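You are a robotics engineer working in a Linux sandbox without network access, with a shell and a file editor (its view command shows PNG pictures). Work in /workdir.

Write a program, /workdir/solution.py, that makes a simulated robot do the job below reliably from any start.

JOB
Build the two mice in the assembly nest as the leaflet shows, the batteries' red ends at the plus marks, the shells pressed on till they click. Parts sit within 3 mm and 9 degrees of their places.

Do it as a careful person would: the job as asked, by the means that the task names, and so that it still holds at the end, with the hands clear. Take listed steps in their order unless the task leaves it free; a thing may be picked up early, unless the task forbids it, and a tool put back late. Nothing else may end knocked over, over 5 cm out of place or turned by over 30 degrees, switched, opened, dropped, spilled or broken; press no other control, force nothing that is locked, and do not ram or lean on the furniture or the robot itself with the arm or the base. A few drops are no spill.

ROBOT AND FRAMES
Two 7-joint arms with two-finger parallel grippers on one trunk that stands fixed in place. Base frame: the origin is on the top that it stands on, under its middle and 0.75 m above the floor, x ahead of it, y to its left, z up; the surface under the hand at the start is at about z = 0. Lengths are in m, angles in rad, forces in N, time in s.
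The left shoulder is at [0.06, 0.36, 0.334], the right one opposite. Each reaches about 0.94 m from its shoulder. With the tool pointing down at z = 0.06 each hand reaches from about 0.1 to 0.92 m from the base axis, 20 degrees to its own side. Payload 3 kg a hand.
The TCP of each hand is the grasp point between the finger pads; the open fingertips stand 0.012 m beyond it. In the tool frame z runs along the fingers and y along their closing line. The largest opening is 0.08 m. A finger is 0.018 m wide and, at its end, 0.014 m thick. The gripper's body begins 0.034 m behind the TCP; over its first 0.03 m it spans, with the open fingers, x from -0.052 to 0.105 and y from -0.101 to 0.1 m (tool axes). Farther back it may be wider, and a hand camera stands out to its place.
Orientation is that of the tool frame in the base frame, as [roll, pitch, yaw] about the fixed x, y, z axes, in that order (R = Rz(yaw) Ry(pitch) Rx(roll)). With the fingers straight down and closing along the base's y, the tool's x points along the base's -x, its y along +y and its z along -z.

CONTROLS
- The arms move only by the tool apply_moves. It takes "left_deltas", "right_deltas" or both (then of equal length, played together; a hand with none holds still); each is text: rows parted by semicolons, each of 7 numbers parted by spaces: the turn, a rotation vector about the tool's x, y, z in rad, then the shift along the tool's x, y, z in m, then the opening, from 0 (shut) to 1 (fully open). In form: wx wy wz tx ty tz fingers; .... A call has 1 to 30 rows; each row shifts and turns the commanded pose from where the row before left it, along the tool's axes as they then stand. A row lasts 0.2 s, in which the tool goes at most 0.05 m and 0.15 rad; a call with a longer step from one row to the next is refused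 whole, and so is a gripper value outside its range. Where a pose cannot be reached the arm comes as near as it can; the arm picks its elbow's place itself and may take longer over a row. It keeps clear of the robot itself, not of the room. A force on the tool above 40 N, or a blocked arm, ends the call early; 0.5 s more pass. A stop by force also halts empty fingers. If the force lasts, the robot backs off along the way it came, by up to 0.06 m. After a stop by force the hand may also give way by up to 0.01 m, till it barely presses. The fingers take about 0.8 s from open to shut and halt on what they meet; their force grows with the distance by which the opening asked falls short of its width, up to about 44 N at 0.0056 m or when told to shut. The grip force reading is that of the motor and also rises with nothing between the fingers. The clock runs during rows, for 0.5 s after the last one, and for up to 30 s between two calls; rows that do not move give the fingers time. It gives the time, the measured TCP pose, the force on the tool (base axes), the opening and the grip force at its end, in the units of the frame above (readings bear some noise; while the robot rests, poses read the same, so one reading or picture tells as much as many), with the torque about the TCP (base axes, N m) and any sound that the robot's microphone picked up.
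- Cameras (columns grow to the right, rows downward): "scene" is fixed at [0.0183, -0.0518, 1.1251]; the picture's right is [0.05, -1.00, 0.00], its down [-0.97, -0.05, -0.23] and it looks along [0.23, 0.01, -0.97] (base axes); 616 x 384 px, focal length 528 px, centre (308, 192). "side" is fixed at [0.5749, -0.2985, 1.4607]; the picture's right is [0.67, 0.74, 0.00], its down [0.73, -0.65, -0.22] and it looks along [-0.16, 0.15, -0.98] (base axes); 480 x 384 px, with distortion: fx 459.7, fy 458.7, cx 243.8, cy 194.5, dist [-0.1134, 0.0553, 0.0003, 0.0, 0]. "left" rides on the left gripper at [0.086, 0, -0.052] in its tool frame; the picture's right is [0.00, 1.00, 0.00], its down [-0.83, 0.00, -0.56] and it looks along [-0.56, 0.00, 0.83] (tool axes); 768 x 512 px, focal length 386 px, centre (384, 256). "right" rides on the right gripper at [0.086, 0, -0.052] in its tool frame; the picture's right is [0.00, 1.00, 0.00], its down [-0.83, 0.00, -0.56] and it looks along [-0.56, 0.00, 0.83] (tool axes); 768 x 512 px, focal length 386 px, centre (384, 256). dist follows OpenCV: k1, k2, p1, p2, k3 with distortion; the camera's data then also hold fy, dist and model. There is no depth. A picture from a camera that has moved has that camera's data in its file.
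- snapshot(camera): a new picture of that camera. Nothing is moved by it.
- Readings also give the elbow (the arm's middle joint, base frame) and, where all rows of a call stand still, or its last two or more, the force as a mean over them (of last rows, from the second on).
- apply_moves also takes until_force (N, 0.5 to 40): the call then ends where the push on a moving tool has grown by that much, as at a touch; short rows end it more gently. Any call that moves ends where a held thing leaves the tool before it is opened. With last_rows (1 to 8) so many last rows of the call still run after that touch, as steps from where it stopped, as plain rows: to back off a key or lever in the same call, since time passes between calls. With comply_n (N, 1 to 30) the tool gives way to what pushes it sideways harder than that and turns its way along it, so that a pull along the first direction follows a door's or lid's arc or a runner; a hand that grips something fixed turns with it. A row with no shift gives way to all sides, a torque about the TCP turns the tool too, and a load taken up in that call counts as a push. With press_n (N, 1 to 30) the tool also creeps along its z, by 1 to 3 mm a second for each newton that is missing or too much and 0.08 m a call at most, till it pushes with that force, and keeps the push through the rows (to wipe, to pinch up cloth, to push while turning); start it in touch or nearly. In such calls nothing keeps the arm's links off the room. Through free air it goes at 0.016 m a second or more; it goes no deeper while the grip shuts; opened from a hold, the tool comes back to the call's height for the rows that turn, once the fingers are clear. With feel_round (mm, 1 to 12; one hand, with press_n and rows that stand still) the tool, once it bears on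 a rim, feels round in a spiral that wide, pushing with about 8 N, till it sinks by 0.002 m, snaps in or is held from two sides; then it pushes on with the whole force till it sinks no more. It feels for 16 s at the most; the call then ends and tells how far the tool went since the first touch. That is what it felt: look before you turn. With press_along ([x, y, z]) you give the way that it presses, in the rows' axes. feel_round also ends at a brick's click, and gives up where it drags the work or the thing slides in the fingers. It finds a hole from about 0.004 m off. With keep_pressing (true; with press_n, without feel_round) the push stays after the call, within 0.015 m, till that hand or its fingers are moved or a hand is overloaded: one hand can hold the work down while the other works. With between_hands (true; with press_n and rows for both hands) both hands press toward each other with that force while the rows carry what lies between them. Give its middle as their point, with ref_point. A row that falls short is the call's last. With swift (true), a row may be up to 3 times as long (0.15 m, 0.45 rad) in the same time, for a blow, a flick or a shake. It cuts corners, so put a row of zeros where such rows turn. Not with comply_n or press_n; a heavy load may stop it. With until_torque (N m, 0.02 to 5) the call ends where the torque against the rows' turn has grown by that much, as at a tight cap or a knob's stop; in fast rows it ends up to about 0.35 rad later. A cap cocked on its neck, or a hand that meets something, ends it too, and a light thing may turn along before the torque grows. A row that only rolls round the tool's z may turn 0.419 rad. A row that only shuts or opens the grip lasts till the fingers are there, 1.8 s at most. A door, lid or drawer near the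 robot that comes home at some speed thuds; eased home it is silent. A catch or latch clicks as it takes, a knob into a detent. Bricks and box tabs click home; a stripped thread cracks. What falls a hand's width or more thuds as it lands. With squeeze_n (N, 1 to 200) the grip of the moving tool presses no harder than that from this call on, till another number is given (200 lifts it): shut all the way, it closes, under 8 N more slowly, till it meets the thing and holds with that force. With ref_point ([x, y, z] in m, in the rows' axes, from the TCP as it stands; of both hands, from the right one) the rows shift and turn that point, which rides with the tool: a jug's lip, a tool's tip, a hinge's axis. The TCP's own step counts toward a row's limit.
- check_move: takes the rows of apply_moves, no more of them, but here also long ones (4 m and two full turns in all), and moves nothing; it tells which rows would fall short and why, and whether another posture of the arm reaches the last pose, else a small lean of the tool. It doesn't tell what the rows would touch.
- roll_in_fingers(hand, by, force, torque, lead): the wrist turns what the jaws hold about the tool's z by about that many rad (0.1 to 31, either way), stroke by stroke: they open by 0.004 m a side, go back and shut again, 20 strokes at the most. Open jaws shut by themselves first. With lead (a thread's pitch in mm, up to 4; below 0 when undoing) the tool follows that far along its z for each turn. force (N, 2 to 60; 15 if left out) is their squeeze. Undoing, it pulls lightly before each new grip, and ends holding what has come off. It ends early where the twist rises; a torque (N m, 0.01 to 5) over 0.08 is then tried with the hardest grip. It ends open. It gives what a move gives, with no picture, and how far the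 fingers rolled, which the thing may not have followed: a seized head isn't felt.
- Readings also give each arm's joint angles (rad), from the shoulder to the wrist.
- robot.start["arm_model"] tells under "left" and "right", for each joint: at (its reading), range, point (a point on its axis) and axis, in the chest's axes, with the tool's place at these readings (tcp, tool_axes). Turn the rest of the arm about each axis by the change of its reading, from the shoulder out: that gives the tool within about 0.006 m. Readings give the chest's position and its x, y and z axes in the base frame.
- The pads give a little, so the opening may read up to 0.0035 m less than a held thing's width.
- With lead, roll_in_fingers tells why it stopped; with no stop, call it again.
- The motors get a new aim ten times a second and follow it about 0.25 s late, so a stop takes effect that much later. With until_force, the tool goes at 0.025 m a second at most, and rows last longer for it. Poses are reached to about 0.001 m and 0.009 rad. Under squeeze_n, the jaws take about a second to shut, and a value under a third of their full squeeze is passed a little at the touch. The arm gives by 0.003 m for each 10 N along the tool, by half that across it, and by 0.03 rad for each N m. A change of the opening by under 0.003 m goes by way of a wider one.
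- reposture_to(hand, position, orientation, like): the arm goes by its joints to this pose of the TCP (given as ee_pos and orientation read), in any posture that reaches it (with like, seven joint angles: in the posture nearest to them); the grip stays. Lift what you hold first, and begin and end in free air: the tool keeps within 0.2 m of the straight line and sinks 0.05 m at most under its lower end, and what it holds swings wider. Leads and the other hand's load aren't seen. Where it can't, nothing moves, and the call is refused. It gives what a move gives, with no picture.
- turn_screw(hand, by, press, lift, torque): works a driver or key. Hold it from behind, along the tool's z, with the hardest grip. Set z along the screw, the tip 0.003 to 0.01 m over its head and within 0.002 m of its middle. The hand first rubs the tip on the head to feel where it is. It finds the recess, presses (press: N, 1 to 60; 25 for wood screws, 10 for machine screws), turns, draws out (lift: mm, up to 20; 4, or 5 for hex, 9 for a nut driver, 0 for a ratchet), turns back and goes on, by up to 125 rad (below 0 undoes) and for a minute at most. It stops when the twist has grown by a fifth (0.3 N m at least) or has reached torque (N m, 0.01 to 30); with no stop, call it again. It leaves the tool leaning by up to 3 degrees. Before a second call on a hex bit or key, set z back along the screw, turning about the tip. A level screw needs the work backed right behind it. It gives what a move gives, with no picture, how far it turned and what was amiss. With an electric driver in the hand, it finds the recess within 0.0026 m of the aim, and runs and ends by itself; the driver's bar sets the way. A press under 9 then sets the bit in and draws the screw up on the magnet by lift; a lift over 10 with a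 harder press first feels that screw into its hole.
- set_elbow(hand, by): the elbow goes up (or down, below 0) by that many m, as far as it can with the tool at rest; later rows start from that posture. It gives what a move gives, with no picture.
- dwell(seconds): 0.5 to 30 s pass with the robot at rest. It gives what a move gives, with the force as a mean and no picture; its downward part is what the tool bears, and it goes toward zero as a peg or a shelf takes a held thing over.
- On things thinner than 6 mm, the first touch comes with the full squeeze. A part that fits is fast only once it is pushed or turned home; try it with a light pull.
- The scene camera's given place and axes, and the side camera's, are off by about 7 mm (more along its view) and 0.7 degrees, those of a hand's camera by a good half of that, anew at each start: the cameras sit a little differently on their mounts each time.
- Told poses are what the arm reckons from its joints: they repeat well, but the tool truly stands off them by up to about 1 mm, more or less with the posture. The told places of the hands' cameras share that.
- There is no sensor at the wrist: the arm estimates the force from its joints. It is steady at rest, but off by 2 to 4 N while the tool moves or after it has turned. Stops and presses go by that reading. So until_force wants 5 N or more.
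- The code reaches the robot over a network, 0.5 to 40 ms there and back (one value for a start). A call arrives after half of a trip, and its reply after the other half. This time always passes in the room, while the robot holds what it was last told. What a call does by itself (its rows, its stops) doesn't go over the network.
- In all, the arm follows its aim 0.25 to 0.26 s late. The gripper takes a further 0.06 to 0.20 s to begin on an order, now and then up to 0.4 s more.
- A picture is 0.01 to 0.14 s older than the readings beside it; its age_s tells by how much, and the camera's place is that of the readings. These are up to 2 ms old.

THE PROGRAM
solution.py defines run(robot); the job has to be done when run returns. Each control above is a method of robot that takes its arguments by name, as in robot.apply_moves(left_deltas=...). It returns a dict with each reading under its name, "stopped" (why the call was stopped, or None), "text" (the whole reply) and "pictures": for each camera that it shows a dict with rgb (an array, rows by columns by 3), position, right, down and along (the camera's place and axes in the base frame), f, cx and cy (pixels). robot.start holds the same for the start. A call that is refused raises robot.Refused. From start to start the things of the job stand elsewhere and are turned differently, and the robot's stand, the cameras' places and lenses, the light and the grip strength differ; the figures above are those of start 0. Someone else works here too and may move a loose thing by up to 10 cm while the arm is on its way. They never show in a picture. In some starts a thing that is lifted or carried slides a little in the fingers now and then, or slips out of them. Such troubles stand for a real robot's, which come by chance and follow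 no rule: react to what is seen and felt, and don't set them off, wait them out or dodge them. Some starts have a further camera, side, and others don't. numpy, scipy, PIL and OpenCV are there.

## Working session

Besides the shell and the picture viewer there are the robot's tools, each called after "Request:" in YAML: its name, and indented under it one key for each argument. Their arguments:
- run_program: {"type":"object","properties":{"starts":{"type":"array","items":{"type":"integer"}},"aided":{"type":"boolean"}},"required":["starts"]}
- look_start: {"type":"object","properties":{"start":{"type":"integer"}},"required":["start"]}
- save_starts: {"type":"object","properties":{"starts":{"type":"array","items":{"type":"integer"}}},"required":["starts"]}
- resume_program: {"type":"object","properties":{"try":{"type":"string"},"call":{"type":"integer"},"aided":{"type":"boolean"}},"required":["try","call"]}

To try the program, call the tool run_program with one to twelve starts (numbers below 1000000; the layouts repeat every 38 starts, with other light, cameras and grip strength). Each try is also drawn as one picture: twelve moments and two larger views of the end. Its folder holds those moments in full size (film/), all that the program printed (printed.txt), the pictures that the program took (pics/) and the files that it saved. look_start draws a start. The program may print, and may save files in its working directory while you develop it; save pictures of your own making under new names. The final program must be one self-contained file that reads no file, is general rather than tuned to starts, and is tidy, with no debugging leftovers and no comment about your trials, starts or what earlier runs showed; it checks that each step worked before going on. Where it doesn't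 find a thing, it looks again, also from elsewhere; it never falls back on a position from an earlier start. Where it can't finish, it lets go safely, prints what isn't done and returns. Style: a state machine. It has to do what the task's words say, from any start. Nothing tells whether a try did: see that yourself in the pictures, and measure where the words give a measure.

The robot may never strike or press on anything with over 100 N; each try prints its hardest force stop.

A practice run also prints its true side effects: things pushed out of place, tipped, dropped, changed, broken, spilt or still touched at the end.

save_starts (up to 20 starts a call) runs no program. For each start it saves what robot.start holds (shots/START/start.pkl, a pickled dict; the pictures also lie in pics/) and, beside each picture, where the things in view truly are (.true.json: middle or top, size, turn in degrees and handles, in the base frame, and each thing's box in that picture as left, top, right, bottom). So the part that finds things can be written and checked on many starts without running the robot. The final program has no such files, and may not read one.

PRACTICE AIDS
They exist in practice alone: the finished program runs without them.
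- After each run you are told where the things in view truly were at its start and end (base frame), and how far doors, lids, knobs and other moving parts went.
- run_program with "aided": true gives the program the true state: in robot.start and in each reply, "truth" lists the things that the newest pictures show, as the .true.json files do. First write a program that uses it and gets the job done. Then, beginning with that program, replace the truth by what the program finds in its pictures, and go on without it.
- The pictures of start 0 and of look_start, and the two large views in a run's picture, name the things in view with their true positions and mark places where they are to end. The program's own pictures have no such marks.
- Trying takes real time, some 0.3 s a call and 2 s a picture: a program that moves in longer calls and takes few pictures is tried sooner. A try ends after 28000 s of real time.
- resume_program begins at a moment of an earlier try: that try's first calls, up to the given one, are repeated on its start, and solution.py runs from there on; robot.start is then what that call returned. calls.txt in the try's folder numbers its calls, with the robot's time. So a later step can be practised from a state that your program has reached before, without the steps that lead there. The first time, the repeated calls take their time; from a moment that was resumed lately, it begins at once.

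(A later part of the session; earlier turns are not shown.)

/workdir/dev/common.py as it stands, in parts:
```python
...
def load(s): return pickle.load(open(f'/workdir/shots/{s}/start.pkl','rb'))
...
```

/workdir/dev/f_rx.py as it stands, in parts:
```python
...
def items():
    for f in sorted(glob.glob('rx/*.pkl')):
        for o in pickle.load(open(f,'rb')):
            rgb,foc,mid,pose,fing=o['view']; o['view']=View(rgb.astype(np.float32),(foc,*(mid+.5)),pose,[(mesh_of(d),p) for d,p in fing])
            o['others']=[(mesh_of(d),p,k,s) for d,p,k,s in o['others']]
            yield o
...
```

Request:
run_program:
  starts: [3035,3073,3006,3009,3013,3017,3034,3025,3002,3021,3029,3038]
  aided: false

```text
start 3035: the program ran to its end; ended at 1192 s after 654 calls; force stops 0; side effects: none; picture: runs/039_start3035/film.png
truly, at the start (base frame, m): white mouse base middle [0.223, 0.554, 0.008], turned 174.0 degrees; circuit board middle [0.178, 0.399, 0.009], turned 65.0 degrees; scroll wheel middle [0.28, 0.385, 0.026], turned -90.0 degrees; red-tipped battery middle [0.187, 0.236, 0.005], turned 69.0 degrees; small receiver middle [0.603, 0.413, 0.009], turned -53.0 degrees; blue mouse base middle [0.516, -0.228, 0.008], turned -153.0 degrees; circuit board middle [0.139, -0.091, 0.009], turned -70.0 degrees; red-tipped battery middle [0.444, 0.036, 0.013], turned 88.0 degrees; white button shell middle [0.258, 0.176, 0.015], turned -86.0 degrees; white battery cover middle [0.422, 0.532, 0.015], turned 144.0 degrees; blue button shell middle [0.346, -0.027, 0.015], turned -53.0 degrees; blue battery cover middle [0.384, -0.144, 0.015], turned 68.0 degrees; leaflet middle [0.586, 0.135, 0.133], turned -86.0 degrees; parts holder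 middle [0.28, 0.385, 0.014], turned -90.0 degrees; guide bridge middle [0.465, 0.74, 0.006], turned -87.0 degrees
truly, at the end (base frame, m): white mouse base middle [0.365, 0.195, 0.028], turned -90.0 degrees; circuit board middle [0.384, 0.195, 0.039], turned -90.0 degrees; scroll wheel middle [0.392, 0.195, 0.045], turned 91.0 degrees; red-tipped battery middle [0.35, 0.195, 0.033], turned -89.0 degrees; blue mouse base middle [0.366, 0.085, 0.028], turned -90.0 degrees; circuit board middle [0.385, 0.085, 0.039], turned -91.0 degrees; scroll wheel middle [0.393, 0.085, 0.045], turned -90.0 degrees; red-tipped battery middle [0.35, 0.085, 0.033], turned -91.0 degrees; white button shell middle [0.393, 0.195, 0.043], turned -91.0 degrees; white battery cover middle [0.339, 0.195, 0.042], turned -91.0 degrees; blue button shell middle [0.393, 0.085, 0.043], turned -90.0 degrees; blue battery cover middle [0.34, 0.085, 0.042], turned -91.0 degrees
The blue mouse has its blue base.
The white mouse has its white base.
The blue mouse has its circuit board.
Setback in EXAMINE: the circuit board seems to lie elsewhere
The white mouse has its circuit board.
The blue mouse has its wheel.
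The white mouse has its wheel.
The blue mouse has its battery.
The white mouse has its battery.
The blue mouse has its receiver.
The white mouse has its receiver.
The white mouse has its white button shell.
The blue mouse has its blue button shell.
The blue mouse has its blue battery cover.
The white mouse has its white battery cover.
Both mice are built.

start 3073: the program ran to its end; ended at 1284 s after 667 calls; force stops 0; side effects: none; picture: runs/039_start3073/film.png
truly, at the start (base frame, m): circuit board middle [0.178, 0.399, 0.009], turned 65.0 degrees; scroll wheel middle [0.28, 0.385, 0.026], turned -90.0 degrees; red-tipped battery middle [0.187, 0.236, 0.005], turned 69.0 degrees; small receiver middle [0.603, 0.413, 0.009], turned -53.0 degrees; blue mouse base middle [0.516, -0.228, 0.008], turned -153.0 degrees; circuit board middle [0.139, -0.091, 0.009], turned -70.0 degrees; scroll wheel middle [0.215, -0.103, 0.026], turned -77.0 degrees; red-tipped battery middle [0.444, 0.036, 0.013], turned 88.0 degrees; white button shell middle [0.258, 0.176, 0.015], turned -86.0 degrees; white battery cover middle [0.422, 0.532, 0.015], turned 144.0 degrees; blue button shell middle [0.346, -0.027, 0.015], turned -53.0 degrees; blue battery cover middle [0.384, -0.144, 0.015], turned 68.0 degrees; leaflet middle [0.586, 0.135, 0.133], turned -86.0 degrees; parts holder middle [0.28, 0.385, 0.014], turned -90.0 degrees; parts holder middle [0.215, -0.103, 0.014], turned -77.0 degrees; guide bridge middle [0.465, 0.74, 0.006], turned -87.0 degrees
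truly, at the end (base frame, m): white mouse base middle [0.366, 0.196, 0.028], turned -91.0 degrees; circuit board middle [0.386, 0.196, 0.039], turned -91.0 degrees; scroll wheel middle [0.394, 0.196, 0.045], turned -92.0 degrees; red-tipped battery middle [0.349, 0.086, 0.033], turned -89.0 degrees; small receiver middle [0.331, 0.196, 0.037], turned 89.0 degrees; blue mouse base middle [0.365, 0.086, 0.028], turned -90.0 degrees; circuit board middle [0.385, 0.086, 0.039], turned -90.0 degrees; scroll wheel middle [0.393, 0.085, 0.045], turned -90.0 degrees; red-tipped battery middle [0.35, 0.195, 0.033], turned -91.0 degrees; white button shell middle [0.393, 0.195, 0.042], turned -92.0 degrees; white battery cover middle [0.34, 0.196, 0.042], turned -90.0 degrees; blue button shell middle [0.392, 0.086, 0.042], turned -90.0 degrees; blue battery cover middle [0.339, 0.086, 0.042], turned -89.0 degrees
The blue mouse has its blue base.
The white mouse has its white base.
Setback in ALIGN: the left arm was stopped: stopped (left hand): the held thing left the tool; the commanded pose is now the measured one
The blue mouse has its circuit board.
Setback in SHOVE: the left arm was stopped: it fell short
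Setback in ALIGN: the circuit board has shifted in the fingers
The white mouse has its circuit board.
The blue mouse has its wheel.
The white mouse has its wheel.
The white mouse has its battery.
The blue mouse has its battery.
The blue mouse has its receiver.
Setback in ALIGN: the receiver has left the fingers
Setback in SEARCH: the left arm was stopped: stopped (left hand): the held thing left the tool; the commanded pose is now the measured one
The white mouse has its receiver.
The white mouse has its white button shell.
The blue mouse has its blue button shell.
The blue mouse has its blue battery cover.
The white mouse has its white battery cover.
Both mice are built.

start 3006: the program ran to its end; ended at 864 s after 495 calls; force stops 0; side effects: none; picture: runs/039_start3006/film.png
truly, at the start (base frame, m): white mouse base middle [0.194, 0.053, 0.008], turned 101.0 degrees; circuit board middle [0.359, 0.151, 0.017], turned 49.0 degrees; scroll wheel middle [0.282, 0.395, 0.026], turned -84.0 degrees; red-tipped battery middle [0.442, 0.343, 0.005], turned -8.0 degrees; small receiver middle [0.364, 0.368, 0.009], turned 179.0 degrees; blue mouse base middle [0.141, -0.151, 0.008], turned -51.0 degrees; circuit board middle [0.347, -0.203, 0.009], turned 10.0 degrees; scroll wheel middle [0.28, -0.105, 0.026], turned -90.0 degrees; red-tipped battery middle [0.299, -0.248, 0.005], turned 175.0 degrees; white button shell middle [0.505, 0.456, 0.015], turned -54.0 degrees; white battery cover middle [0.314, 0.583, 0.015], turned 104.0 degrees; blue button shell middle [0.399, -0.075, 0.015], turned 27.0 degrees; blue battery cover middle [0.622, -0.156, 0.015], turned -138.0 degrees; leaflet middle [0.587, 0.155, 0.133], turned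 -91.0 degrees; parts holder middle [0.282, 0.395, 0.014], turned -84.0 degrees; parts holder middle [0.28, -0.105, 0.014], turned -90.0 degrees
truly, at the end (base frame, m): white mouse base middle [0.365, 0.196, 0.028], turned -90.0 degrees; circuit board middle [0.386, 0.085, 0.039], turned -91.0 degrees; red-tipped battery middle [0.349, 0.196, 0.033], turned -90.0 degrees; blue mouse base middle [0.366, 0.085, 0.028], turned -91.0 degrees; circuit board middle [0.384, 0.195, 0.039], turned -90.0 degrees; scroll wheel middle [0.393, 0.085, 0.045], turned -90.0 degrees; red-tipped battery middle [0.35, 0.086, 0.033], turned -91.0 degrees; white button shell middle [0.392, 0.196, 0.042], turned -91.0 degrees; white battery cover middle [0.338, 0.196, 0.042], turned -90.0 degrees; blue button shell middle [0.393, 0.085, 0.042], turned -91.0 degrees; blue battery cover middle [0.339, 0.086, 0.042], turned -91.0 degrees
The white mouse has its white base.
The blue mouse has its blue base.
The blue mouse has its circuit board.
The white mouse has its circuit board.
The blue mouse has its wheel.
The white mouse has its wheel.
The blue mouse has its battery.
The white mouse has its battery.
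The blue mouse has its receiver.
The white mouse has its receiver.
The blue mouse has its blue button shell.
The white mouse has its white button shell.
The white mouse has its white battery cover.
Setback in ALIGN: the blue battery cover has shifted in the fingers
The blue mouse has its blue battery cover.
Both mice are built.

start 3009: the program ran to its end; ended at 962 s after 551 calls; force stops 0; side effects: none; picture: runs/039_start3009/film.png
truly, at the start (base frame, m): white mouse base middle [0.422, -0.202, 0.008], turned -114.0 degrees; circuit board middle [0.306, -0.162, 0.021], turned -63.0 degrees; scroll wheel middle [0.28, -0.115, 0.026], turned -90.0 degrees; red-tipped battery middle [0.398, -0.359, 0.013], turned 79.0 degrees; small receiver middle [0.13, -0.198, 0.009], turned 90.0 degrees; blue mouse base middle [0.409, -0.632, 0.008], turned -156.0 degrees; circuit board middle [0.226, -0.628, 0.016], turned -162.0 degrees; scroll wheel middle [0.283, -0.604, 0.026], turned -89.0 degrees; red-tipped battery middle [0.279, -0.795, 0.005], turned 141.0 degrees; small receiver middle [0.302, -0.732, 0.009], turned 7.0 degrees; white button shell middle [0.377, -0.046, 0.015], turned -63.0 degrees; white battery cover middle [0.447, 0.043, 0.015], turned -173.0 degrees; blue button shell middle [0.55, -0.738, 0.015], turned -9.0 degrees; blue battery cover middle [0.122, -0.673, 0.015], turned 149.0 degrees; parts holder middle [0.283, -0.604, 0.014], turned -89.0 degrees; leaflet middle [0.616, -0.364, 0.133], turned -91.0 degrees
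truly, at the end (base frame, m): white mouse base middle [0.365, -0.306, 0.028], turned -90.0 degrees; circuit board middle [0.384, -0.306, 0.039], turned -90.0 degrees; scroll wheel middle [0.392, -0.307, 0.045], turned -90.0 degrees; red-tipped battery middle [0.348, -0.306, 0.033], turned -90.0 degrees; small receiver middle [0.331, -0.415, 0.037], turned -90.0 degrees; blue mouse base middle [0.366, -0.415, 0.028], turned -90.0 degrees; circuit board middle [0.386, -0.415, 0.039], turned -90.0 degrees; scroll wheel middle [0.393, -0.415, 0.045], turned -90.0 degrees; red-tipped battery middle [0.35, -0.415, 0.033], turned -90.0 degrees; small receiver middle [0.33, -0.306, 0.037], turned 90.0 degrees; white button shell middle [0.392, -0.306, 0.042], turned -90.0 degrees; white battery cover middle [0.338, -0.306, 0.042], turned -91.0 degrees; blue button shell middle [0.393, -0.415, 0.042], turned -90.0 degrees; blue battery cover middle [0.339, -0.415, 0.042], turned -91.0 degrees
Setback in GRASP: the battery doesn't show where it lay
Setback in EXAMINE: the battery seems to lie elsewhere
The blue mouse has its blue base.
The white mouse has its white base.
The white mouse has its circuit board.
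The blue mouse has its circuit board.
The white mouse has its wheel.
The blue mouse has its wheel.
The white mouse has its battery.
The blue mouse has its battery.
The white mouse has its receiver.
The blue mouse has its receiver.
The white mouse has its white button shell.
The blue mouse has its blue button shell.
The white mouse has its white battery cover.
The blue mouse has its blue battery cover.
Both mice are built.

start 3013: the program ran to its end; ended at 859 s after 496 calls; force stops 0; side effects: none; picture: runs/039_start3013/film.png
truly, at the start (base frame, m): white mouse base middle [0.228, -0.088, 0.008], turned 42.0 degrees; circuit board middle [0.169, 0.134, 0.009], turned 51.0 degrees; scroll wheel middle [0.275, 0.161, 0.026], turned -91.0 degrees; red-tipped battery middle [0.358, 0.184, 0.005], turned 40.0 degrees; small receiver middle [0.46, 0.09, 0.009], turned 156.0 degrees; blue mouse base middle [0.415, -0.282, 0.008], turned 178.0 degrees; circuit board middle [0.375, 0.013, 0.029], turned -34.0 degrees; scroll wheel middle [0.286, -0.299, 0.026], turned -85.0 degrees; red-tipped battery middle [0.508, -0.371, 0.005], turned -95.0 degrees; small receiver middle [0.36, -0.279, 0.009], turned 82.0 degrees; white button shell middle [0.394, 0.112, 0.015], turned -57.0 degrees; white battery cover middle [0.605, 0.305, 0.015], turned -75.0 degrees; blue button shell middle [0.12, -0.137, 0.015], turned 79.0 degrees; blue battery cover middle [0.531, -0.529, 0.015], turned -105.0 degrees; leaflet middle [0.612, -0.115, 0.133], turned -91.0 degrees; parts holder middle [0.285, -0.299, 0.014], turned -85.0 degrees
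truly, at the end (base frame, m): white mouse base middle [0.366, -0.006, 0.028], turned -89.0 degrees; circuit board middle [0.386, -0.114, 0.039], turned -91.0 degrees; scroll wheel middle [0.393, -0.006, 0.045], turned -89.0 degrees; blue mouse base middle [0.366, -0.114, 0.028], turned -91.0 degrees; circuit board middle [0.385, -0.006, 0.039], turned -89.0 degrees; scroll wheel middle [0.394, -0.115, 0.045], turned -90.0 degrees; white button shell middle [0.393, -0.005, 0.042], turned -89.0 degrees; white battery cover middle [0.34, -0.006, 0.042], turned -90.0 degrees; blue button shell middle [0.394, -0.115, 0.043], turned -91.0 degrees; blue battery cover middle [0.34, -0.114, 0.042], turned -92.0 degrees
The blue mouse has its blue base.
The white mouse has its white base.
The white mouse has its circuit board.
The blue mouse has its circuit board.
The white mouse has its wheel.
The blue mouse has its wheel.
The white mouse has its battery.
The blue mouse has its battery.
The blue mouse has its receiver.
The white mouse has its receiver.
The blue mouse has its blue button shell.
The white mouse has its white button shell.
Setback in GRASP: the white battery cover doesn't show where it lay
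Setback in EXAMINE: the white battery cover seems to lie elsewhere
The blue mouse has its blue battery cover.
The white mouse has its white battery cover.
Both mice are built.

start 3017: the program ran to its end; ended at 793 s after 468 calls; force stops 1, the hardest at 40 N; side effects: none; picture: runs/039_start3017/film.png
truly, at the start (base frame, m): white mouse base middle [0.393, 0.219, 0.008], turned -75.0 degrees; circuit board middle [0.444, 0.034, 0.017], turned 120.0 degrees; scroll wheel middle [0.271, 0.238, 0.026], turned -89.0 degrees; red-tipped battery middle [0.493, 0.316, 0.005], turned 82.0 degrees; blue mouse base middle [0.146, -0.075, 0.008], turned 34.0 degrees; circuit board middle [0.301, -0.19, 0.009], turned 59.0 degrees; scroll wheel middle [0.246, -0.294, 0.026], turned -84.0 degrees; red-tipped battery middle [0.325, -0.434, 0.005], turned 19.0 degrees; small receiver middle [0.202, -0.183, 0.009], turned 20.0 degrees; white button shell middle [0.301, 0.377, 0.015], turned 54.0 degrees; white battery cover middle [0.104, 0.113, 0.015], turned -98.0 degrees; blue button shell middle [0.46, -0.155, 0.015], turned 22.0 degrees; blue battery cover middle [0.421, -0.306, 0.015], turned 72.0 degrees; leaflet middle [0.619, -0.01, 0.133], turned -90.0 degrees; parts holder middle [0.271, 0.238, 0.014], turned -89.0 degrees
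truly, at the end (base frame, m): white mouse base middle [0.366, 0.045, 0.028], turned -90.0 degrees; circuit board middle [0.385, 0.045, 0.039], turned -90.0 degrees; scroll wheel middle [0.393, 0.045, 0.045], turned -91.0 degrees; red-tipped battery middle [0.35, 0.045, 0.033], turned -90.0 degrees; small receiver middle [0.331, 0.045, 0.037], turned -91.0 degrees; blue mouse base middle [0.365, -0.066, 0.028], turned -90.0 degrees; circuit board middle [0.384, -0.066, 0.039], turned -90.0 degrees; scroll wheel middle [0.392, -0.066, 0.045], turned -90.0 degrees; red-tipped battery middle [0.348, -0.065, 0.033], turned -90.0 degrees; white button shell middle [0.393, 0.045, 0.042], turned -90.0 degrees; white battery cover middle [0.34, 0.045, 0.042], turned -91.0 degrees; blue button shell middle [0.392, -0.066, 0.042], turned -90.0 degrees; blue battery cover middle [0.338, -0.065, 0.042], turned -91.0 degrees
The white mouse has its white base.
The blue mouse has its blue base.
Setback in GRASP: the circuit board doesn't show where it lay
Setback in EXAMINE: the circuit board seems to lie elsewhere
The white mouse has its circuit board.
The blue mouse has its circuit board.
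The blue mouse has its wheel.
The white mouse has its wheel.
The white mouse has its battery.
The blue mouse has its battery.
The white mouse has its receiver.
The blue mouse has its receiver.
The white mouse has its white button shell.
The blue mouse has its blue button shell.
The blue mouse has its blue battery cover.
The white mouse has its white battery cover.
Both mice are built.

start 3034: the program ran to its end; ended at 1045 s after 592 calls; force stops 0; side effects: none; picture: runs/039_start3034/film.png
truly, at the start (base frame, m): white mouse base middle [0.167, -0.104, 0.008], turned 127.0 degrees; circuit board middle [0.237, -0.053, 0.009], turned 43.0 degrees; scroll wheel middle [0.153, 0.117, 0.026], turned -109.0 degrees; red-tipped battery middle [0.101, 0.164, 0.005], turned -130.0 degrees; small receiver middle [0.458, -0.195, 0.009], turned 146.0 degrees; blue mouse base middle [0.468, -0.466, 0.008], turned -167.0 degrees; circuit board middle [0.361, -0.169, 0.019], turned -19.0 degrees; scroll wheel middle [0.34, -0.279, 0.026], turned -82.0 degrees; red-tipped battery middle [0.214, -0.438, 0.005], turned 166.0 degrees; white button shell middle [0.479, 0.276, 0.015], turned 89.0 degrees; white battery cover middle [0.465, 0.378, 0.015], turned -170.0 degrees; blue button shell middle [0.539, -0.291, 0.015], turned -98.0 degrees; blue battery cover middle [0.106, -0.229, 0.015], turned -93.0 degrees; leaflet middle [0.602, -0.024, 0.133], turned -95.0 degrees; parts holder middle [0.34, -0.279, 0.014], turned -82.0 degrees
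truly, at the end (base frame, m): white mouse base middle [0.366, -0.005, 0.028], turned -89.0 degrees; circuit board middle [0.383, -0.116, 0.039], turned -91.0 degrees; scroll wheel middle [0.394, -0.005, 0.045], turned -89.0 degrees; red-tipped battery middle [0.348, -0.116, 0.033], turned -91.0 degrees; blue mouse base middle [0.364, -0.116, 0.028], turned -91.0 degrees; circuit board middle [0.386, -0.005, 0.039], turned -89.0 degrees; scroll wheel middle [0.391, -0.117, 0.045], turned -91.0 degrees; red-tipped battery middle [0.351, -0.005, 0.033], turned -89.0 degrees; white button shell middle [0.393, -0.005, 0.042], turned -89.0 degrees; white battery cover middle [0.34, -0.006, 0.042], turned -89.0 degrees; blue button shell middle [0.391, -0.116, 0.042], turned -91.0 degrees; blue battery cover middle [0.338, -0.115, 0.042], turned -90.0 degrees
The white mouse has its white base.
The blue mouse has its blue base.
The white mouse has its circuit board.
The blue mouse has its circuit board.
The blue mouse has its wheel.
The white mouse has its wheel.
The white mouse has its battery.
The blue mouse has its battery.
The white mouse has its receiver.
The blue mouse has its receiver.
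The white mouse has its white button shell.
The blue mouse has its blue button shell.
The white mouse has its white battery cover.
Setback in GRASP: the fingers stopped 28 mm above the blue battery cover
The blue mouse has its blue battery cover.
Both mice are built.

start 3025: the program ran to its end; ended at 832 s after 474 calls; force stops 0; side effects: none; picture: runs/039_start3025/film.png
truly, at the start (base frame, m): white mouse base middle [0.427, 0.187, 0.008], turned -96.0 degrees; circuit board middle [0.448, 0.492, 0.009], turned -27.0 degrees; scroll wheel middle [0.307, 0.334, 0.026], turned -70.0 degrees; red-tipped battery middle [0.447, 0.425, 0.005], turned -48.0 degrees; small receiver middle [0.453, -0.063, 0.009], turned -166.0 degrees; blue mouse base middle [0.535, -0.347, 0.008], turned 159.0 degrees; circuit board middle [0.221, -0.338, 0.009], turned -63.0 degrees; scroll wheel middle [0.267, -0.166, 0.026], turned -83.0 degrees; red-tipped battery middle [0.4, -0.318, 0.005], turned -51.0 degrees; small receiver middle [0.484, -0.035, 0.009], turned 81.0 degrees; white button shell middle [0.229, 0.148, 0.015], turned -26.0 degrees; white battery cover middle [0.489, 0.314, 0.015], turned 84.0 degrees; blue button shell middle [0.422, -0.134, 0.015], turned 26.0 degrees; blue battery cover middle [0.409, -0.226, 0.015], turned 32.0 degrees; parts holder middle [0.307, 0.334, 0.014], turned -70.0 degrees; leaflet middle [0.619, 0.04, 0.133], turned -90.0 degrees
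truly, at the end (base frame, m): white mouse base middle [0.366, 0.095, 0.028], turned -91.0 degrees; circuit board middle [0.386, 0.095, 0.039], turned -91.0 degrees; scroll wheel middle [0.394, 0.096, 0.045], turned -91.0 degrees; red-tipped battery middle [0.35, 0.096, 0.033], turned -91.0 degrees; blue mouse base middle [0.366, -0.015, 0.028], turned -91.0 degrees; circuit board middle [0.385, -0.015, 0.039], turned -91.0 degrees; scroll wheel middle [0.393, -0.015, 0.045], turned -91.0 degrees; red-tipped battery middle [0.35, -0.015, 0.033], turned -91.0 degrees; white button shell middle [0.393, 0.095, 0.043], turned -91.0 degrees; white battery cover middle [0.34, 0.096, 0.042], turned -92.0 degrees; blue button shell middle [0.394, -0.015, 0.043], turned -91.0 degrees; blue battery cover middle [0.34, -0.014, 0.042], turned -90.0 degrees
The blue mouse has its blue base.
The white mouse has its white base.
The white mouse has its circuit board.
The blue mouse has its circuit board.
The blue mouse has its wheel.
The white mouse has its wheel.
The white mouse has its battery.
The blue mouse has its battery.
The blue mouse has its receiver.
The white mouse has its receiver.
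The blue mouse has its blue button shell.
The white mouse has its white button shell.
The blue mouse has its blue battery cover.
The white mouse has its white battery cover.
Both mice are built.

start 3002: the program ran to its end; ended at 860 s after 497 calls; force stops 0; side effects: none; picture: runs/039_start3002/film.png
truly, at the start (base frame, m): white mouse base middle [0.372, 0.159, 0.008], turned -90.0 degrees; circuit board middle [0.494, 0.323, 0.009], turned 12.0 degrees; scroll wheel middle [0.185, 0.135, 0.026], turned -83.0 degrees; red-tipped battery middle [0.59, 0.209, 0.005], turned 135.0 degrees; small receiver middle [0.257, 0.093, 0.009], turned 69.0 degrees; blue mouse base middle [0.151, -0.046, 0.008], turned 172.0 degrees; circuit board middle [0.352, -0.063, 0.017], turned 95.0 degrees; scroll wheel middle [0.202, -0.278, 0.026], turned -93.0 degrees; red-tipped battery middle [0.457, -0.506, 0.005], turned -18.0 degrees; small receiver middle [0.235, -0.153, 0.009], turned -171.0 degrees; white button shell middle [0.334, 0.269, 0.015], turned 136.0 degrees; white battery cover middle [0.372, 0.398, 0.015], turned -150.0 degrees; blue button shell middle [0.365, -0.253, 0.015], turned -14.0 degrees; blue battery cover middle [0.214, -0.472, 0.015], turned 1.0 degrees; leaflet middle [0.613, -0.056, 0.133], turned -92.0 degrees; guide bridge middle [0.465, 0.54, 0.006], turned -87.0 degrees
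truly, at the end (base frame, m): white mouse base middle [0.365, -0.006, 0.028], turned -89.0 degrees; circuit board middle [0.385, -0.005, 0.039], turned -89.0 degrees; scroll wheel middle [0.393, -0.005, 0.045], turned -89.0 degrees; red-tipped battery middle [0.35, -0.006, 0.033], turned -89.0 degrees; blue mouse base middle [0.366, -0.115, 0.028], turned -90.0 degrees; circuit board middle [0.386, -0.115, 0.039], turned -90.0 degrees; scroll wheel middle [0.393, -0.115, 0.045], turned -90.0 degrees; red-tipped battery middle [0.35, -0.115, 0.033], turned -90.0 degrees; small receiver middle [0.331, -0.115, 0.037], turned -90.0 degrees; white button shell middle [0.393, -0.005, 0.042], turned -89.0 degrees; white battery cover middle [0.339, -0.006, 0.042], turned -89.0 degrees; blue button shell middle [0.393, -0.115, 0.042], turned -90.0 degrees; blue battery cover middle [0.34, -0.115, 0.042], turned -91.0 degrees
The white mouse has its white base.
The blue mouse has its blue base.
The white mouse has its circuit board.
The blue mouse has its circuit board.
The blue mouse has its wheel.
The white mouse has its wheel.
The blue mouse has its battery.
The white mouse has its battery.
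The white mouse has its receiver.
The blue mouse has its receiver.
The blue mouse has its blue button shell.
The white mouse has its white button shell.
The white mouse has its white battery cover.
The blue mouse has its blue battery cover.
Both mice are built.

start 3021: the program ran to its end; ended at 943 s after 536 calls; force stops 0; side effects: none; picture: runs/039_start3021/film.png
truly, at the start (base frame, m): white mouse base middle [0.297, 0.261, 0.008], turned -104.0 degrees; circuit board middle [0.186, 0.038, 0.009], turned 152.0 degrees; scroll wheel middle [0.167, 0.208, 0.026], turned -98.0 degrees; red-tipped battery middle [0.483, 0.109, 0.005], turned -105.0 degrees; small receiver middle [0.346, 0.195, 0.009], turned -157.0 degrees; blue mouse base middle [0.513, -0.245, 0.008], turned 14.0 degrees; circuit board middle [0.486, 0.051, 0.009], turned 163.0 degrees; scroll wheel middle [0.258, -0.221, 0.026], turned -103.0 degrees; red-tipped battery middle [0.295, -0.416, 0.005], turned 59.0 degrees; small receiver middle [0.235, -0.02, 0.009], turned 171.0 degrees; white button shell middle [0.458, 0.245, 0.015], turned -64.0 degrees; white battery cover middle [0.345, 0.479, 0.015], turned 109.0 degrees; blue button shell middle [0.387, -0.255, 0.015], turned -93.0 degrees; blue battery cover middle [0.449, -0.401, 0.015], turned -57.0 degrees; leaflet middle [0.619, 0.04, 0.133], turned -90.0 degrees
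truly, at the end (base frame, m): white mouse base middle [0.364, 0.095, 0.028], turned -91.0 degrees; circuit board middle [0.385, -0.015, 0.039], turned -90.0 degrees; scroll wheel middle [0.392, 0.095, 0.045], turned -92.0 degrees; red-tipped battery middle [0.349, 0.095, 0.033], turned -91.0 degrees; blue mouse base middle [0.366, -0.015, 0.028], turned -90.0 degrees; circuit board middle [0.384, 0.096, 0.039], turned -91.0 degrees; scroll wheel middle [0.393, -0.015, 0.045], turned -90.0 degrees; red-tipped battery middle [0.35, -0.015, 0.033], turned -90.0 degrees; white button shell middle [0.392, 0.095, 0.042], turned -90.0 degrees; white battery cover middle [0.338, 0.096, 0.042], turned -91.0 degrees; blue button shell middle [0.393, -0.015, 0.042], turned -89.0 degrees; blue battery cover middle [0.34, -0.015, 0.042], turned -89.0 degrees
The white mouse has its white base.
The blue mouse has its blue base.
The blue mouse has its circuit board.
The white mouse has its circuit board.
The blue mouse has its wheel.
The white mouse has its wheel.
Setback in INSPECT: the battery has left the fingers
Setback in SEARCH: the right arm was stopped: stopped (right hand): the held thing left the tool; the commanded pose is now the measured one
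The blue mouse has its battery.
The white mouse has its battery.
The blue mouse has its receiver.
The white mouse has its receiver.
The white mouse has its white button shell.
Setback in GRASP: the left arm was stopped: stopped in row 6 (left hand): the held thing left the tool; the commanded pose is now the measured one
The blue mouse has its blue button shell.
The blue mouse has its blue battery cover.
The white mouse has its white battery cover.
Both mice are built.

start 3029: the program ran to its end; ended at 1038 s after 586 calls; force stops 0; side effects: none; picture: runs/039_start3029/film.png
truly, at the start (base frame, m): white mouse base middle [0.351, 0.259, 0.008], turned -117.0 degrees; circuit board middle [0.441, 0.49, 0.009], turned 26.0 degrees; red-tipped battery middle [0.3, 0.14, 0.013], turned -128.0 degrees; small receiver middle [0.476, 0.37, 0.009], turned 163.0 degrees; blue mouse base middle [0.189, 0.039, 0.008], turned 131.0 degrees; circuit board middle [0.345, 0.042, 0.017], turned -131.0 degrees; red-tipped battery middle [0.268, -0.095, 0.005], turned -47.0 degrees; white button shell middle [0.54, 0.336, 0.015], turned -52.0 degrees; white battery cover middle [0.348, 0.437, 0.015], turned 107.0 degrees; blue button shell middle [0.425, -0.313, 0.015], turned -72.0 degrees; blue battery cover middle [0.189, -0.288, 0.015], turned -91.0 degrees; leaflet middle [0.586, 0.032, 0.133], turned -91.0 degrees; parts holder middle [0.209, -0.124, 0.014], turned -91.0 degrees
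truly, at the end (base frame, m): white mouse base middle [0.366, 0.094, 0.028], turned -89.0 degrees; circuit board middle [0.385, 0.095, 0.039], turned -89.0 degrees; scroll wheel middle [0.393, 0.095, 0.045], turned -88.0 degrees; red-tipped battery middle [0.35, 0.094, 0.033], turned -89.0 degrees; blue mouse base middle [0.365, -0.016, 0.028], turned -90.0 degrees; circuit board middle [0.385, -0.016, 0.039], turned -90.0 degrees; scroll wheel middle [0.393, -0.016, 0.045], turned -90.0 degrees; red-tipped battery middle [0.35, -0.016, 0.033], turned -90.0 degrees; white button shell middle [0.393, 0.095, 0.042], turned -89.0 degrees; white battery cover middle [0.339, 0.094, 0.042], turned -90.0 degrees; blue button shell middle [0.392, -0.016, 0.042], turned -90.0 degrees; blue battery cover middle [0.339, -0.016, 0.042], turned -90.0 degrees
The white mouse has its white base.
Setback in ALIGN: the right arm was stopped: stopped (right hand): the held thing left the tool; the commanded pose is now the measured one
The blue mouse has its blue base.
The white mouse has its circuit board.
The blue mouse has its circuit board.
The blue mouse has its wheel.
Setback in GRASP: the fingers stopped 13 mm above the wheel
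The white mouse has its wheel.
The white mouse has its battery.
The blue mouse has its battery.
The blue mouse has its receiver.
The white mouse has its receiver.
The blue mouse has its blue button shell.
Setback in ALIGN: the white button shell has shifted in the fingers
The white mouse has its white button shell.
The blue mouse has its blue battery cover.
The white mouse has its white battery cover.
Both mice are built.

start 3038: the program ran to its end; ended at 812 s after 470 calls; force stops 0; side effects: none; picture: runs/039_start3038/film.png
truly, at the start (base frame, m): white mouse base middle [0.582, 0.29, 0.008], turned 119.0 degrees; circuit board middle [0.377, 0.223, 0.009], turned 22.0 degrees; scroll wheel middle [0.286, 0.142, 0.026], turned -84.0 degrees; red-tipped battery middle [0.205, -0.031, 0.005], turned 85.0 degrees; small receiver middle [0.212, 0.246, 0.009], turned 86.0 degrees; blue mouse base middle [0.382, -0.22, 0.008], turned 51.0 degrees; circuit board middle [0.375, -0.325, 0.009], turned -176.0 degrees; scroll wheel middle [0.218, -0.301, 0.026], turned -63.0 degrees; red-tipped battery middle [0.21, -0.449, 0.005], turned -141.0 degrees; white button shell middle [0.399, 0.099, 0.015], turned -119.0 degrees; white battery cover middle [0.132, 0.107, 0.015], turned 100.0 degrees; blue button shell middle [0.462, -0.421, 0.015], turned -56.0 degrees; blue battery cover middle [0.233, -0.126, 0.015], turned -177.0 degrees; leaflet middle [0.613, -0.036, 0.133], turned -88.0 degrees; parts holder middle [0.218, -0.301, 0.014], turned -63.0 degrees; parts holder middle [0.286, 0.142, 0.014], turned -84.0 degrees
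truly, at the end (base frame, m): white mouse base middle [0.364, -0.005, 0.028], turned -90.0 degrees; circuit board middle [0.383, -0.005, 0.039], turned -90.0 degrees; scroll wheel middle [0.391, -0.005, 0.045], turned -91.0 degrees; red-tipped battery middle [0.35, -0.116, 0.033], turned -88.0 degrees; small receiver middle [0.329, -0.005, 0.037], turned 89.0 degrees; blue mouse base middle [0.366, -0.116, 0.028], turned -88.0 degrees; circuit board middle [0.385, -0.116, 0.039], turned -88.0 degrees; scroll wheel middle [0.393, -0.115, 0.045], turned -88.0 degrees; red-tipped battery middle [0.348, -0.005, 0.033], turned -90.0 degrees; white button shell middle [0.391, -0.005, 0.042], turned -90.0 degrees; white battery cover middle [0.338, -0.005, 0.042], turned -90.0 degrees; blue button shell middle [0.393, -0.115, 0.042], turned -89.0 degrees; blue battery cover middle [0.34, -0.117, 0.042], turned -88.0 degrees
The blue mouse has its blue base.
The white mouse has its white base.
The blue mouse has its circuit board.
The white mouse has its circuit board.
The white mouse has its wheel.
The blue mouse has its wheel.
The blue mouse has its battery.
The white mouse has its battery.
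The white mouse has its receiver.
The blue mouse has its receiver.
The blue mouse has its blue button shell.
Setback in GRASP: the white button shell doesn't show where it lay
Setback in EXAMINE: the white button shell seems to lie elsewhere
The white mouse has its white button shell.
The blue mouse has its blue battery cover.
The white mouse has its white battery cover.
Both mice are built.
```

```bash
cd /workdir; cmp solution.py dev/plain_039.py && echo same; ls -d runs/039_*; ls runs/039_start3013 runs/039_start3013/film; ls runs/039_start3013/pics | grep png | tail -30 | tr '\n' ' '; cat dev/v_end.py; echo ----; cat dev/v_end2.py
```

```text
same
runs/039_start3002
runs/039_start3006
runs/039_start3009
runs/039_start3013
runs/039_start3017
runs/039_start3021
runs/039_start3025
runs/039_start3029
runs/039_start3034
runs/039_start3035
runs/039_start3038
runs/039_start3073
runs/039_start3013:
calls.txt
film
film.png
pics
printed.txt
solution.py

runs/039_start3013/film:
00_0s.png
01_55s.png
02_78s.png
03_114s.png
04_148s.png
05_212s.png
06_263s.png
07_368s.png
08_456s.png
09_626s.png
10_738s.png
11_859s.png
353_left.png 355_left.png 359_left.png 364_left.png 368_left.png 377_left.png 386_left.png 392_right.png 398_right.png 403_right.png 406_right.png 415_right.png 428_left.png 433_left.png 440_left.png 447_right.png 456_right.png 464_right.png 469_right.png 475_right.png 484_right.png 489_right.png 498_left.png 503_left.png 511_left.png 521_left.png 526_left.png 532_left.png 536_left.png 544_left.png """last open view of each mouse's rear half, from a plain run's pictures"""
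import glob,json,sys,numpy as np,cv2
B={1001:(365,-5,366,-115),1004:(366,96,365,-15),1007:(366,96,366,-15),1010:(316,146,314,35),1013:(364,95,366,-16),1016:(365,-206,365,-316),
   1019:(366,-4,365,-115),1022:(366,-105,365,-215),1025:(366,-6,364,-116),1028:(366,-5,366,-115),1031:(365,196,364,86),1034:(365,45,366,-65)}
tiles=[]
for n,b in B.items():
    for name,(x,y) in zip('wb',(b[:2],b[2:])):
        for f in sorted(glob.glob('/workdir/runs/035_start%d/pics/*.json'%n))[::-1]:
            c=json.load(open(f)); c=c.get('camera',c) if 'position' not in c else c
            Rm=np.array([c['right'],c['down'],c['along']]); P=np.array(c['position'])
            def pr(p): l=(np.array(p)/1e3-P)@Rm.T; return l[...,:2]/l[...,2:]*c['f']+(c['cx'],c['cy']),l[...,2]
            q,d=pr([(x-50,y+30,32),(x-50,y-30,32),(x+2,y-30,32),(x+2,y+30,32)])
            if d.min()<.03 or d.max()>.25 or q.min()<0 or (q>(767,511)).any(): continue
            im=cv2.imread(f[:-4]+'png'); px=lambda p:np.median(cv2.getRectSubPix(im,(5,5),tuple(map(float,pr(p)[0]))).reshape(-1,3),0)
            ends=[px((x-16,y+s*15,37)) for s in(1,-1)]
            if max(e[2]-e[1] for e in ends)<35 or max(e[0]-e[2] for e in ends)<25: continue   # battery must show, whichever way round
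            H=cv2.getPerspectiveTransform(q.astype(np.float32),np.float32([(0,185),(213,185),(213,0),(0,0)]))
            t=cv2.warpPerspective(im,H,(213,185),flags=cv2.INTER_CUBIC); t=np.clip(t*(120/np.median(t))**.6,0,255).astype(np.uint8)
            cv2.putText(t,'%d%s %s'%(n,name,f.split('/')[-1][:3]),(2,14),0,.5,(0,255,255),1); tiles.append(t); break
        else: tiles.append(np.zeros((185,213,3),np.uint8)); print('none',n,name)
cv2.imwrite('/workdir/v/end035.png',np.vstack([np.hstack(tiles[i:i+6]) for i in range(0,24,6)]))
----
import glob,json,numpy as np,cv2,re
exec(re.search(r'B=\{.*?\}',open('v_end.py').read(),re.S)[0])
def views(n,x,y,z,box,dmax):
    for f in sorted(glob.glob('/workdir/runs/035_start%d/pics/*.json'%n)):
        c=json.load(open(f)); Rm=np.array([c['right'],c['down'],c['along']]); P=np.array(c['position'])
        l=(np.array([(x+box[0],y+30,z),(x+box[0],y-30,z),(x+box[1],y-30,z),(x+box[1],y+30,z)])/1e3-P)@Rm.T
        q=l[:,:2]/l[:,2:]*c['f']+(c['cx'],c['cy'])
        if l[:,2].min()<.03 or l[:,2].max()>dmax or q.min()<-15 or (q>(782,526)).any(): continue
        h=int((box[1]-box[0])*213/60); H=cv2.getPerspectiveTransform(q.astype(np.float32),np.float32([(0,h),(213,h),(213,0),(0,0)]))
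        t=cv2.warpPerspective(cv2.imread(f[:-4]+'png'),H,(213,h),flags=cv2.INTER_CUBIC); yield f.split('/')[-1][:3],np.clip(t*(120/np.median(t))**.6,0,255).astype(np.uint8)
def tag(t,s): t=t.copy(); cv2.putText(t,s,(2,14),0,.5,(0,255,255),1); return t
T=[]
for n,b in B.items():
    for name,(x,y) in zip('wb',(b[:2],b[2:])):
        k,t=next(views(n,x,y,28,(-30,0),.16)); 
        c=[(k,t) for k,t in views(n,x,y,28,(-30,0),.16)][:3]; k,t=c[min(1,len(c)-1)]
        T.append(tag(t,'%d%s %s'%(n,name,k)))
rows=[np.hstack(T[i:i+6]) for i in range(0,24,6)]
for n,x,y in((1007,366,-15),(1022,366,-105)):
    V=[tag(t,'%d %s'%(n,k)) for k,t in views(n,x,y,34,(-54,-2),.2)][-6:]; V+=[V[0]*0]*(6-len(V)); rows.append(np.hstack(V))
cv2.imwrite('/workdir/v/end035b.png',np.vstack(rows))
```

View /workdir/runs/039_start3013/film.png

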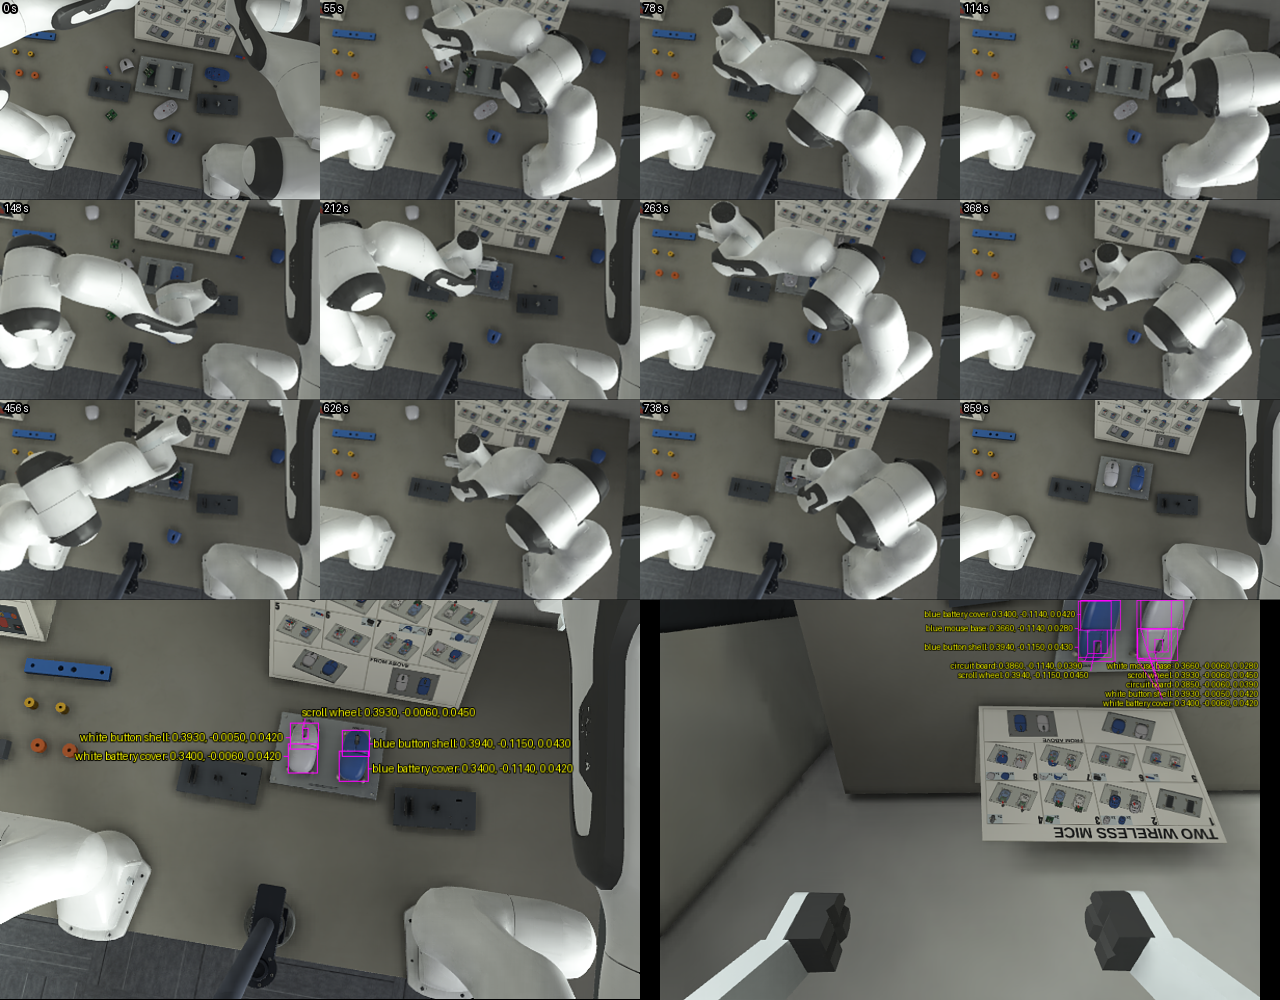

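```bash
cd /workdir/dev; cat > v_end3.py <<'E'
import glob,json,numpy as np,cv2
B={3035:(365,195,366,85),3073:(366,196,365,86),3006:(365,196,366,85),3009:(365,-306,366,-415),3013:(366,-6,366,-114),3017:(366,45,365,-66),
   3034:(366,-5,364,-116),3025:(366,95,366,-15),3002:(365,-6,366,-115),3021:(364,95,366,-15),3029:(366,94,365,-16),3038:(364,-5,366,-116)}
def cams(n):
    for f in sorted(glob.glob('/workdir/runs/039_start%d/pics/*.json'%n)):
        if f.endswith('true.json'): continue
        c=json.load(open(f)); c=c.get('camera',c) if 'position' not in c else c
        Rm=np.array([c['right'],c['down'],c['along']]); P=np.array(c['position'])
        def pr(p,Rm=Rm,P=P,c=c): l=(np.array(p)/1e3-P)@Rm.T; return l[...,:2]/l[...,2:]*c['f']+(c['cx'],c['cy']),l[...,2]
        yield f,pr
def warp(im,q,h,s):
    H=cv2.getPerspectiveTransform(q.astype(np.float32),np.float32([(0,h),(213,h),(213,0),(0,0)]))
    t=cv2.warpPerspective(im,H,(213,h),flags=cv2.INTER_CUBIC); t=np.clip(t*(120/max(np.median(t),1))**.6,0,255).astype(np.uint8)
    cv2.putText(t,s,(2,14),0,.5,(0,255,255),1); return t
tiles=[];bare=[]
for n,b in B.items():
    C=list(cams(n))
    for name,(x,y) in zip('wb',(b[:2],b[2:])):
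        for f,pr in C[::-1]:
            q,d=pr([(x-50,y+30,32),(x-50,y-30,32),(x+2,y-30,32),(x+2,y+30,32)])
            if d.min()<.03 or d.max()>.25 or q.min()<0 or (q>(767,511)).any(): continue
            im=cv2.imread(f[:-4]+'png'); px=lambda p:np.median(cv2.getRectSubPix(im,(5,5),tuple(map(float,pr(p)[0]))).reshape(-1,3),0)
            ends=[px((x-16,y+s*15,37)) for s in(1,-1)]
            if max(e[2]-e[1] for e in ends)<35 or max(e[0]-e[2] for e in ends)<25: continue
            tiles.append(warp(im,q,185,'%d%s %s'%(n,name,f.split('/')[-1][:3]))); break
        else: tiles.append(np.zeros((185,213,3),np.uint8)); print('none',n,name)
        c=[]
        for f,pr in C:
            q,d=pr([(x-30,y+30,28),(x-30,y-30,28),(x,y-30,28),(x,y+30,28)])
            if d.min()<.03 or d.max()>.16 or q.min()<-15 or (q>(782,526)).any(): continue
            c.append((f,q))
        f,q=c[min(1,len(c)-1)]; bare.append(warp(cv2.imread(f[:-4]+'png'),q,106,'%d%s %s'%(n,name,f.split('/')[-1][:3])))
cv2.imwrite('/workdir/v/end039.png',np.vstack([np.hstack(tiles[i:i+6]) for i in range(0,24,6)]))
cv2.imwrite('/workdir/v/end039b.png',np.vstack([np.hstack(bare[i:i+6]) for i in range(0,24,6)]))
E
timeout 200 python v_end3.py
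```

```text
none 3006 w
none 3002 w
```

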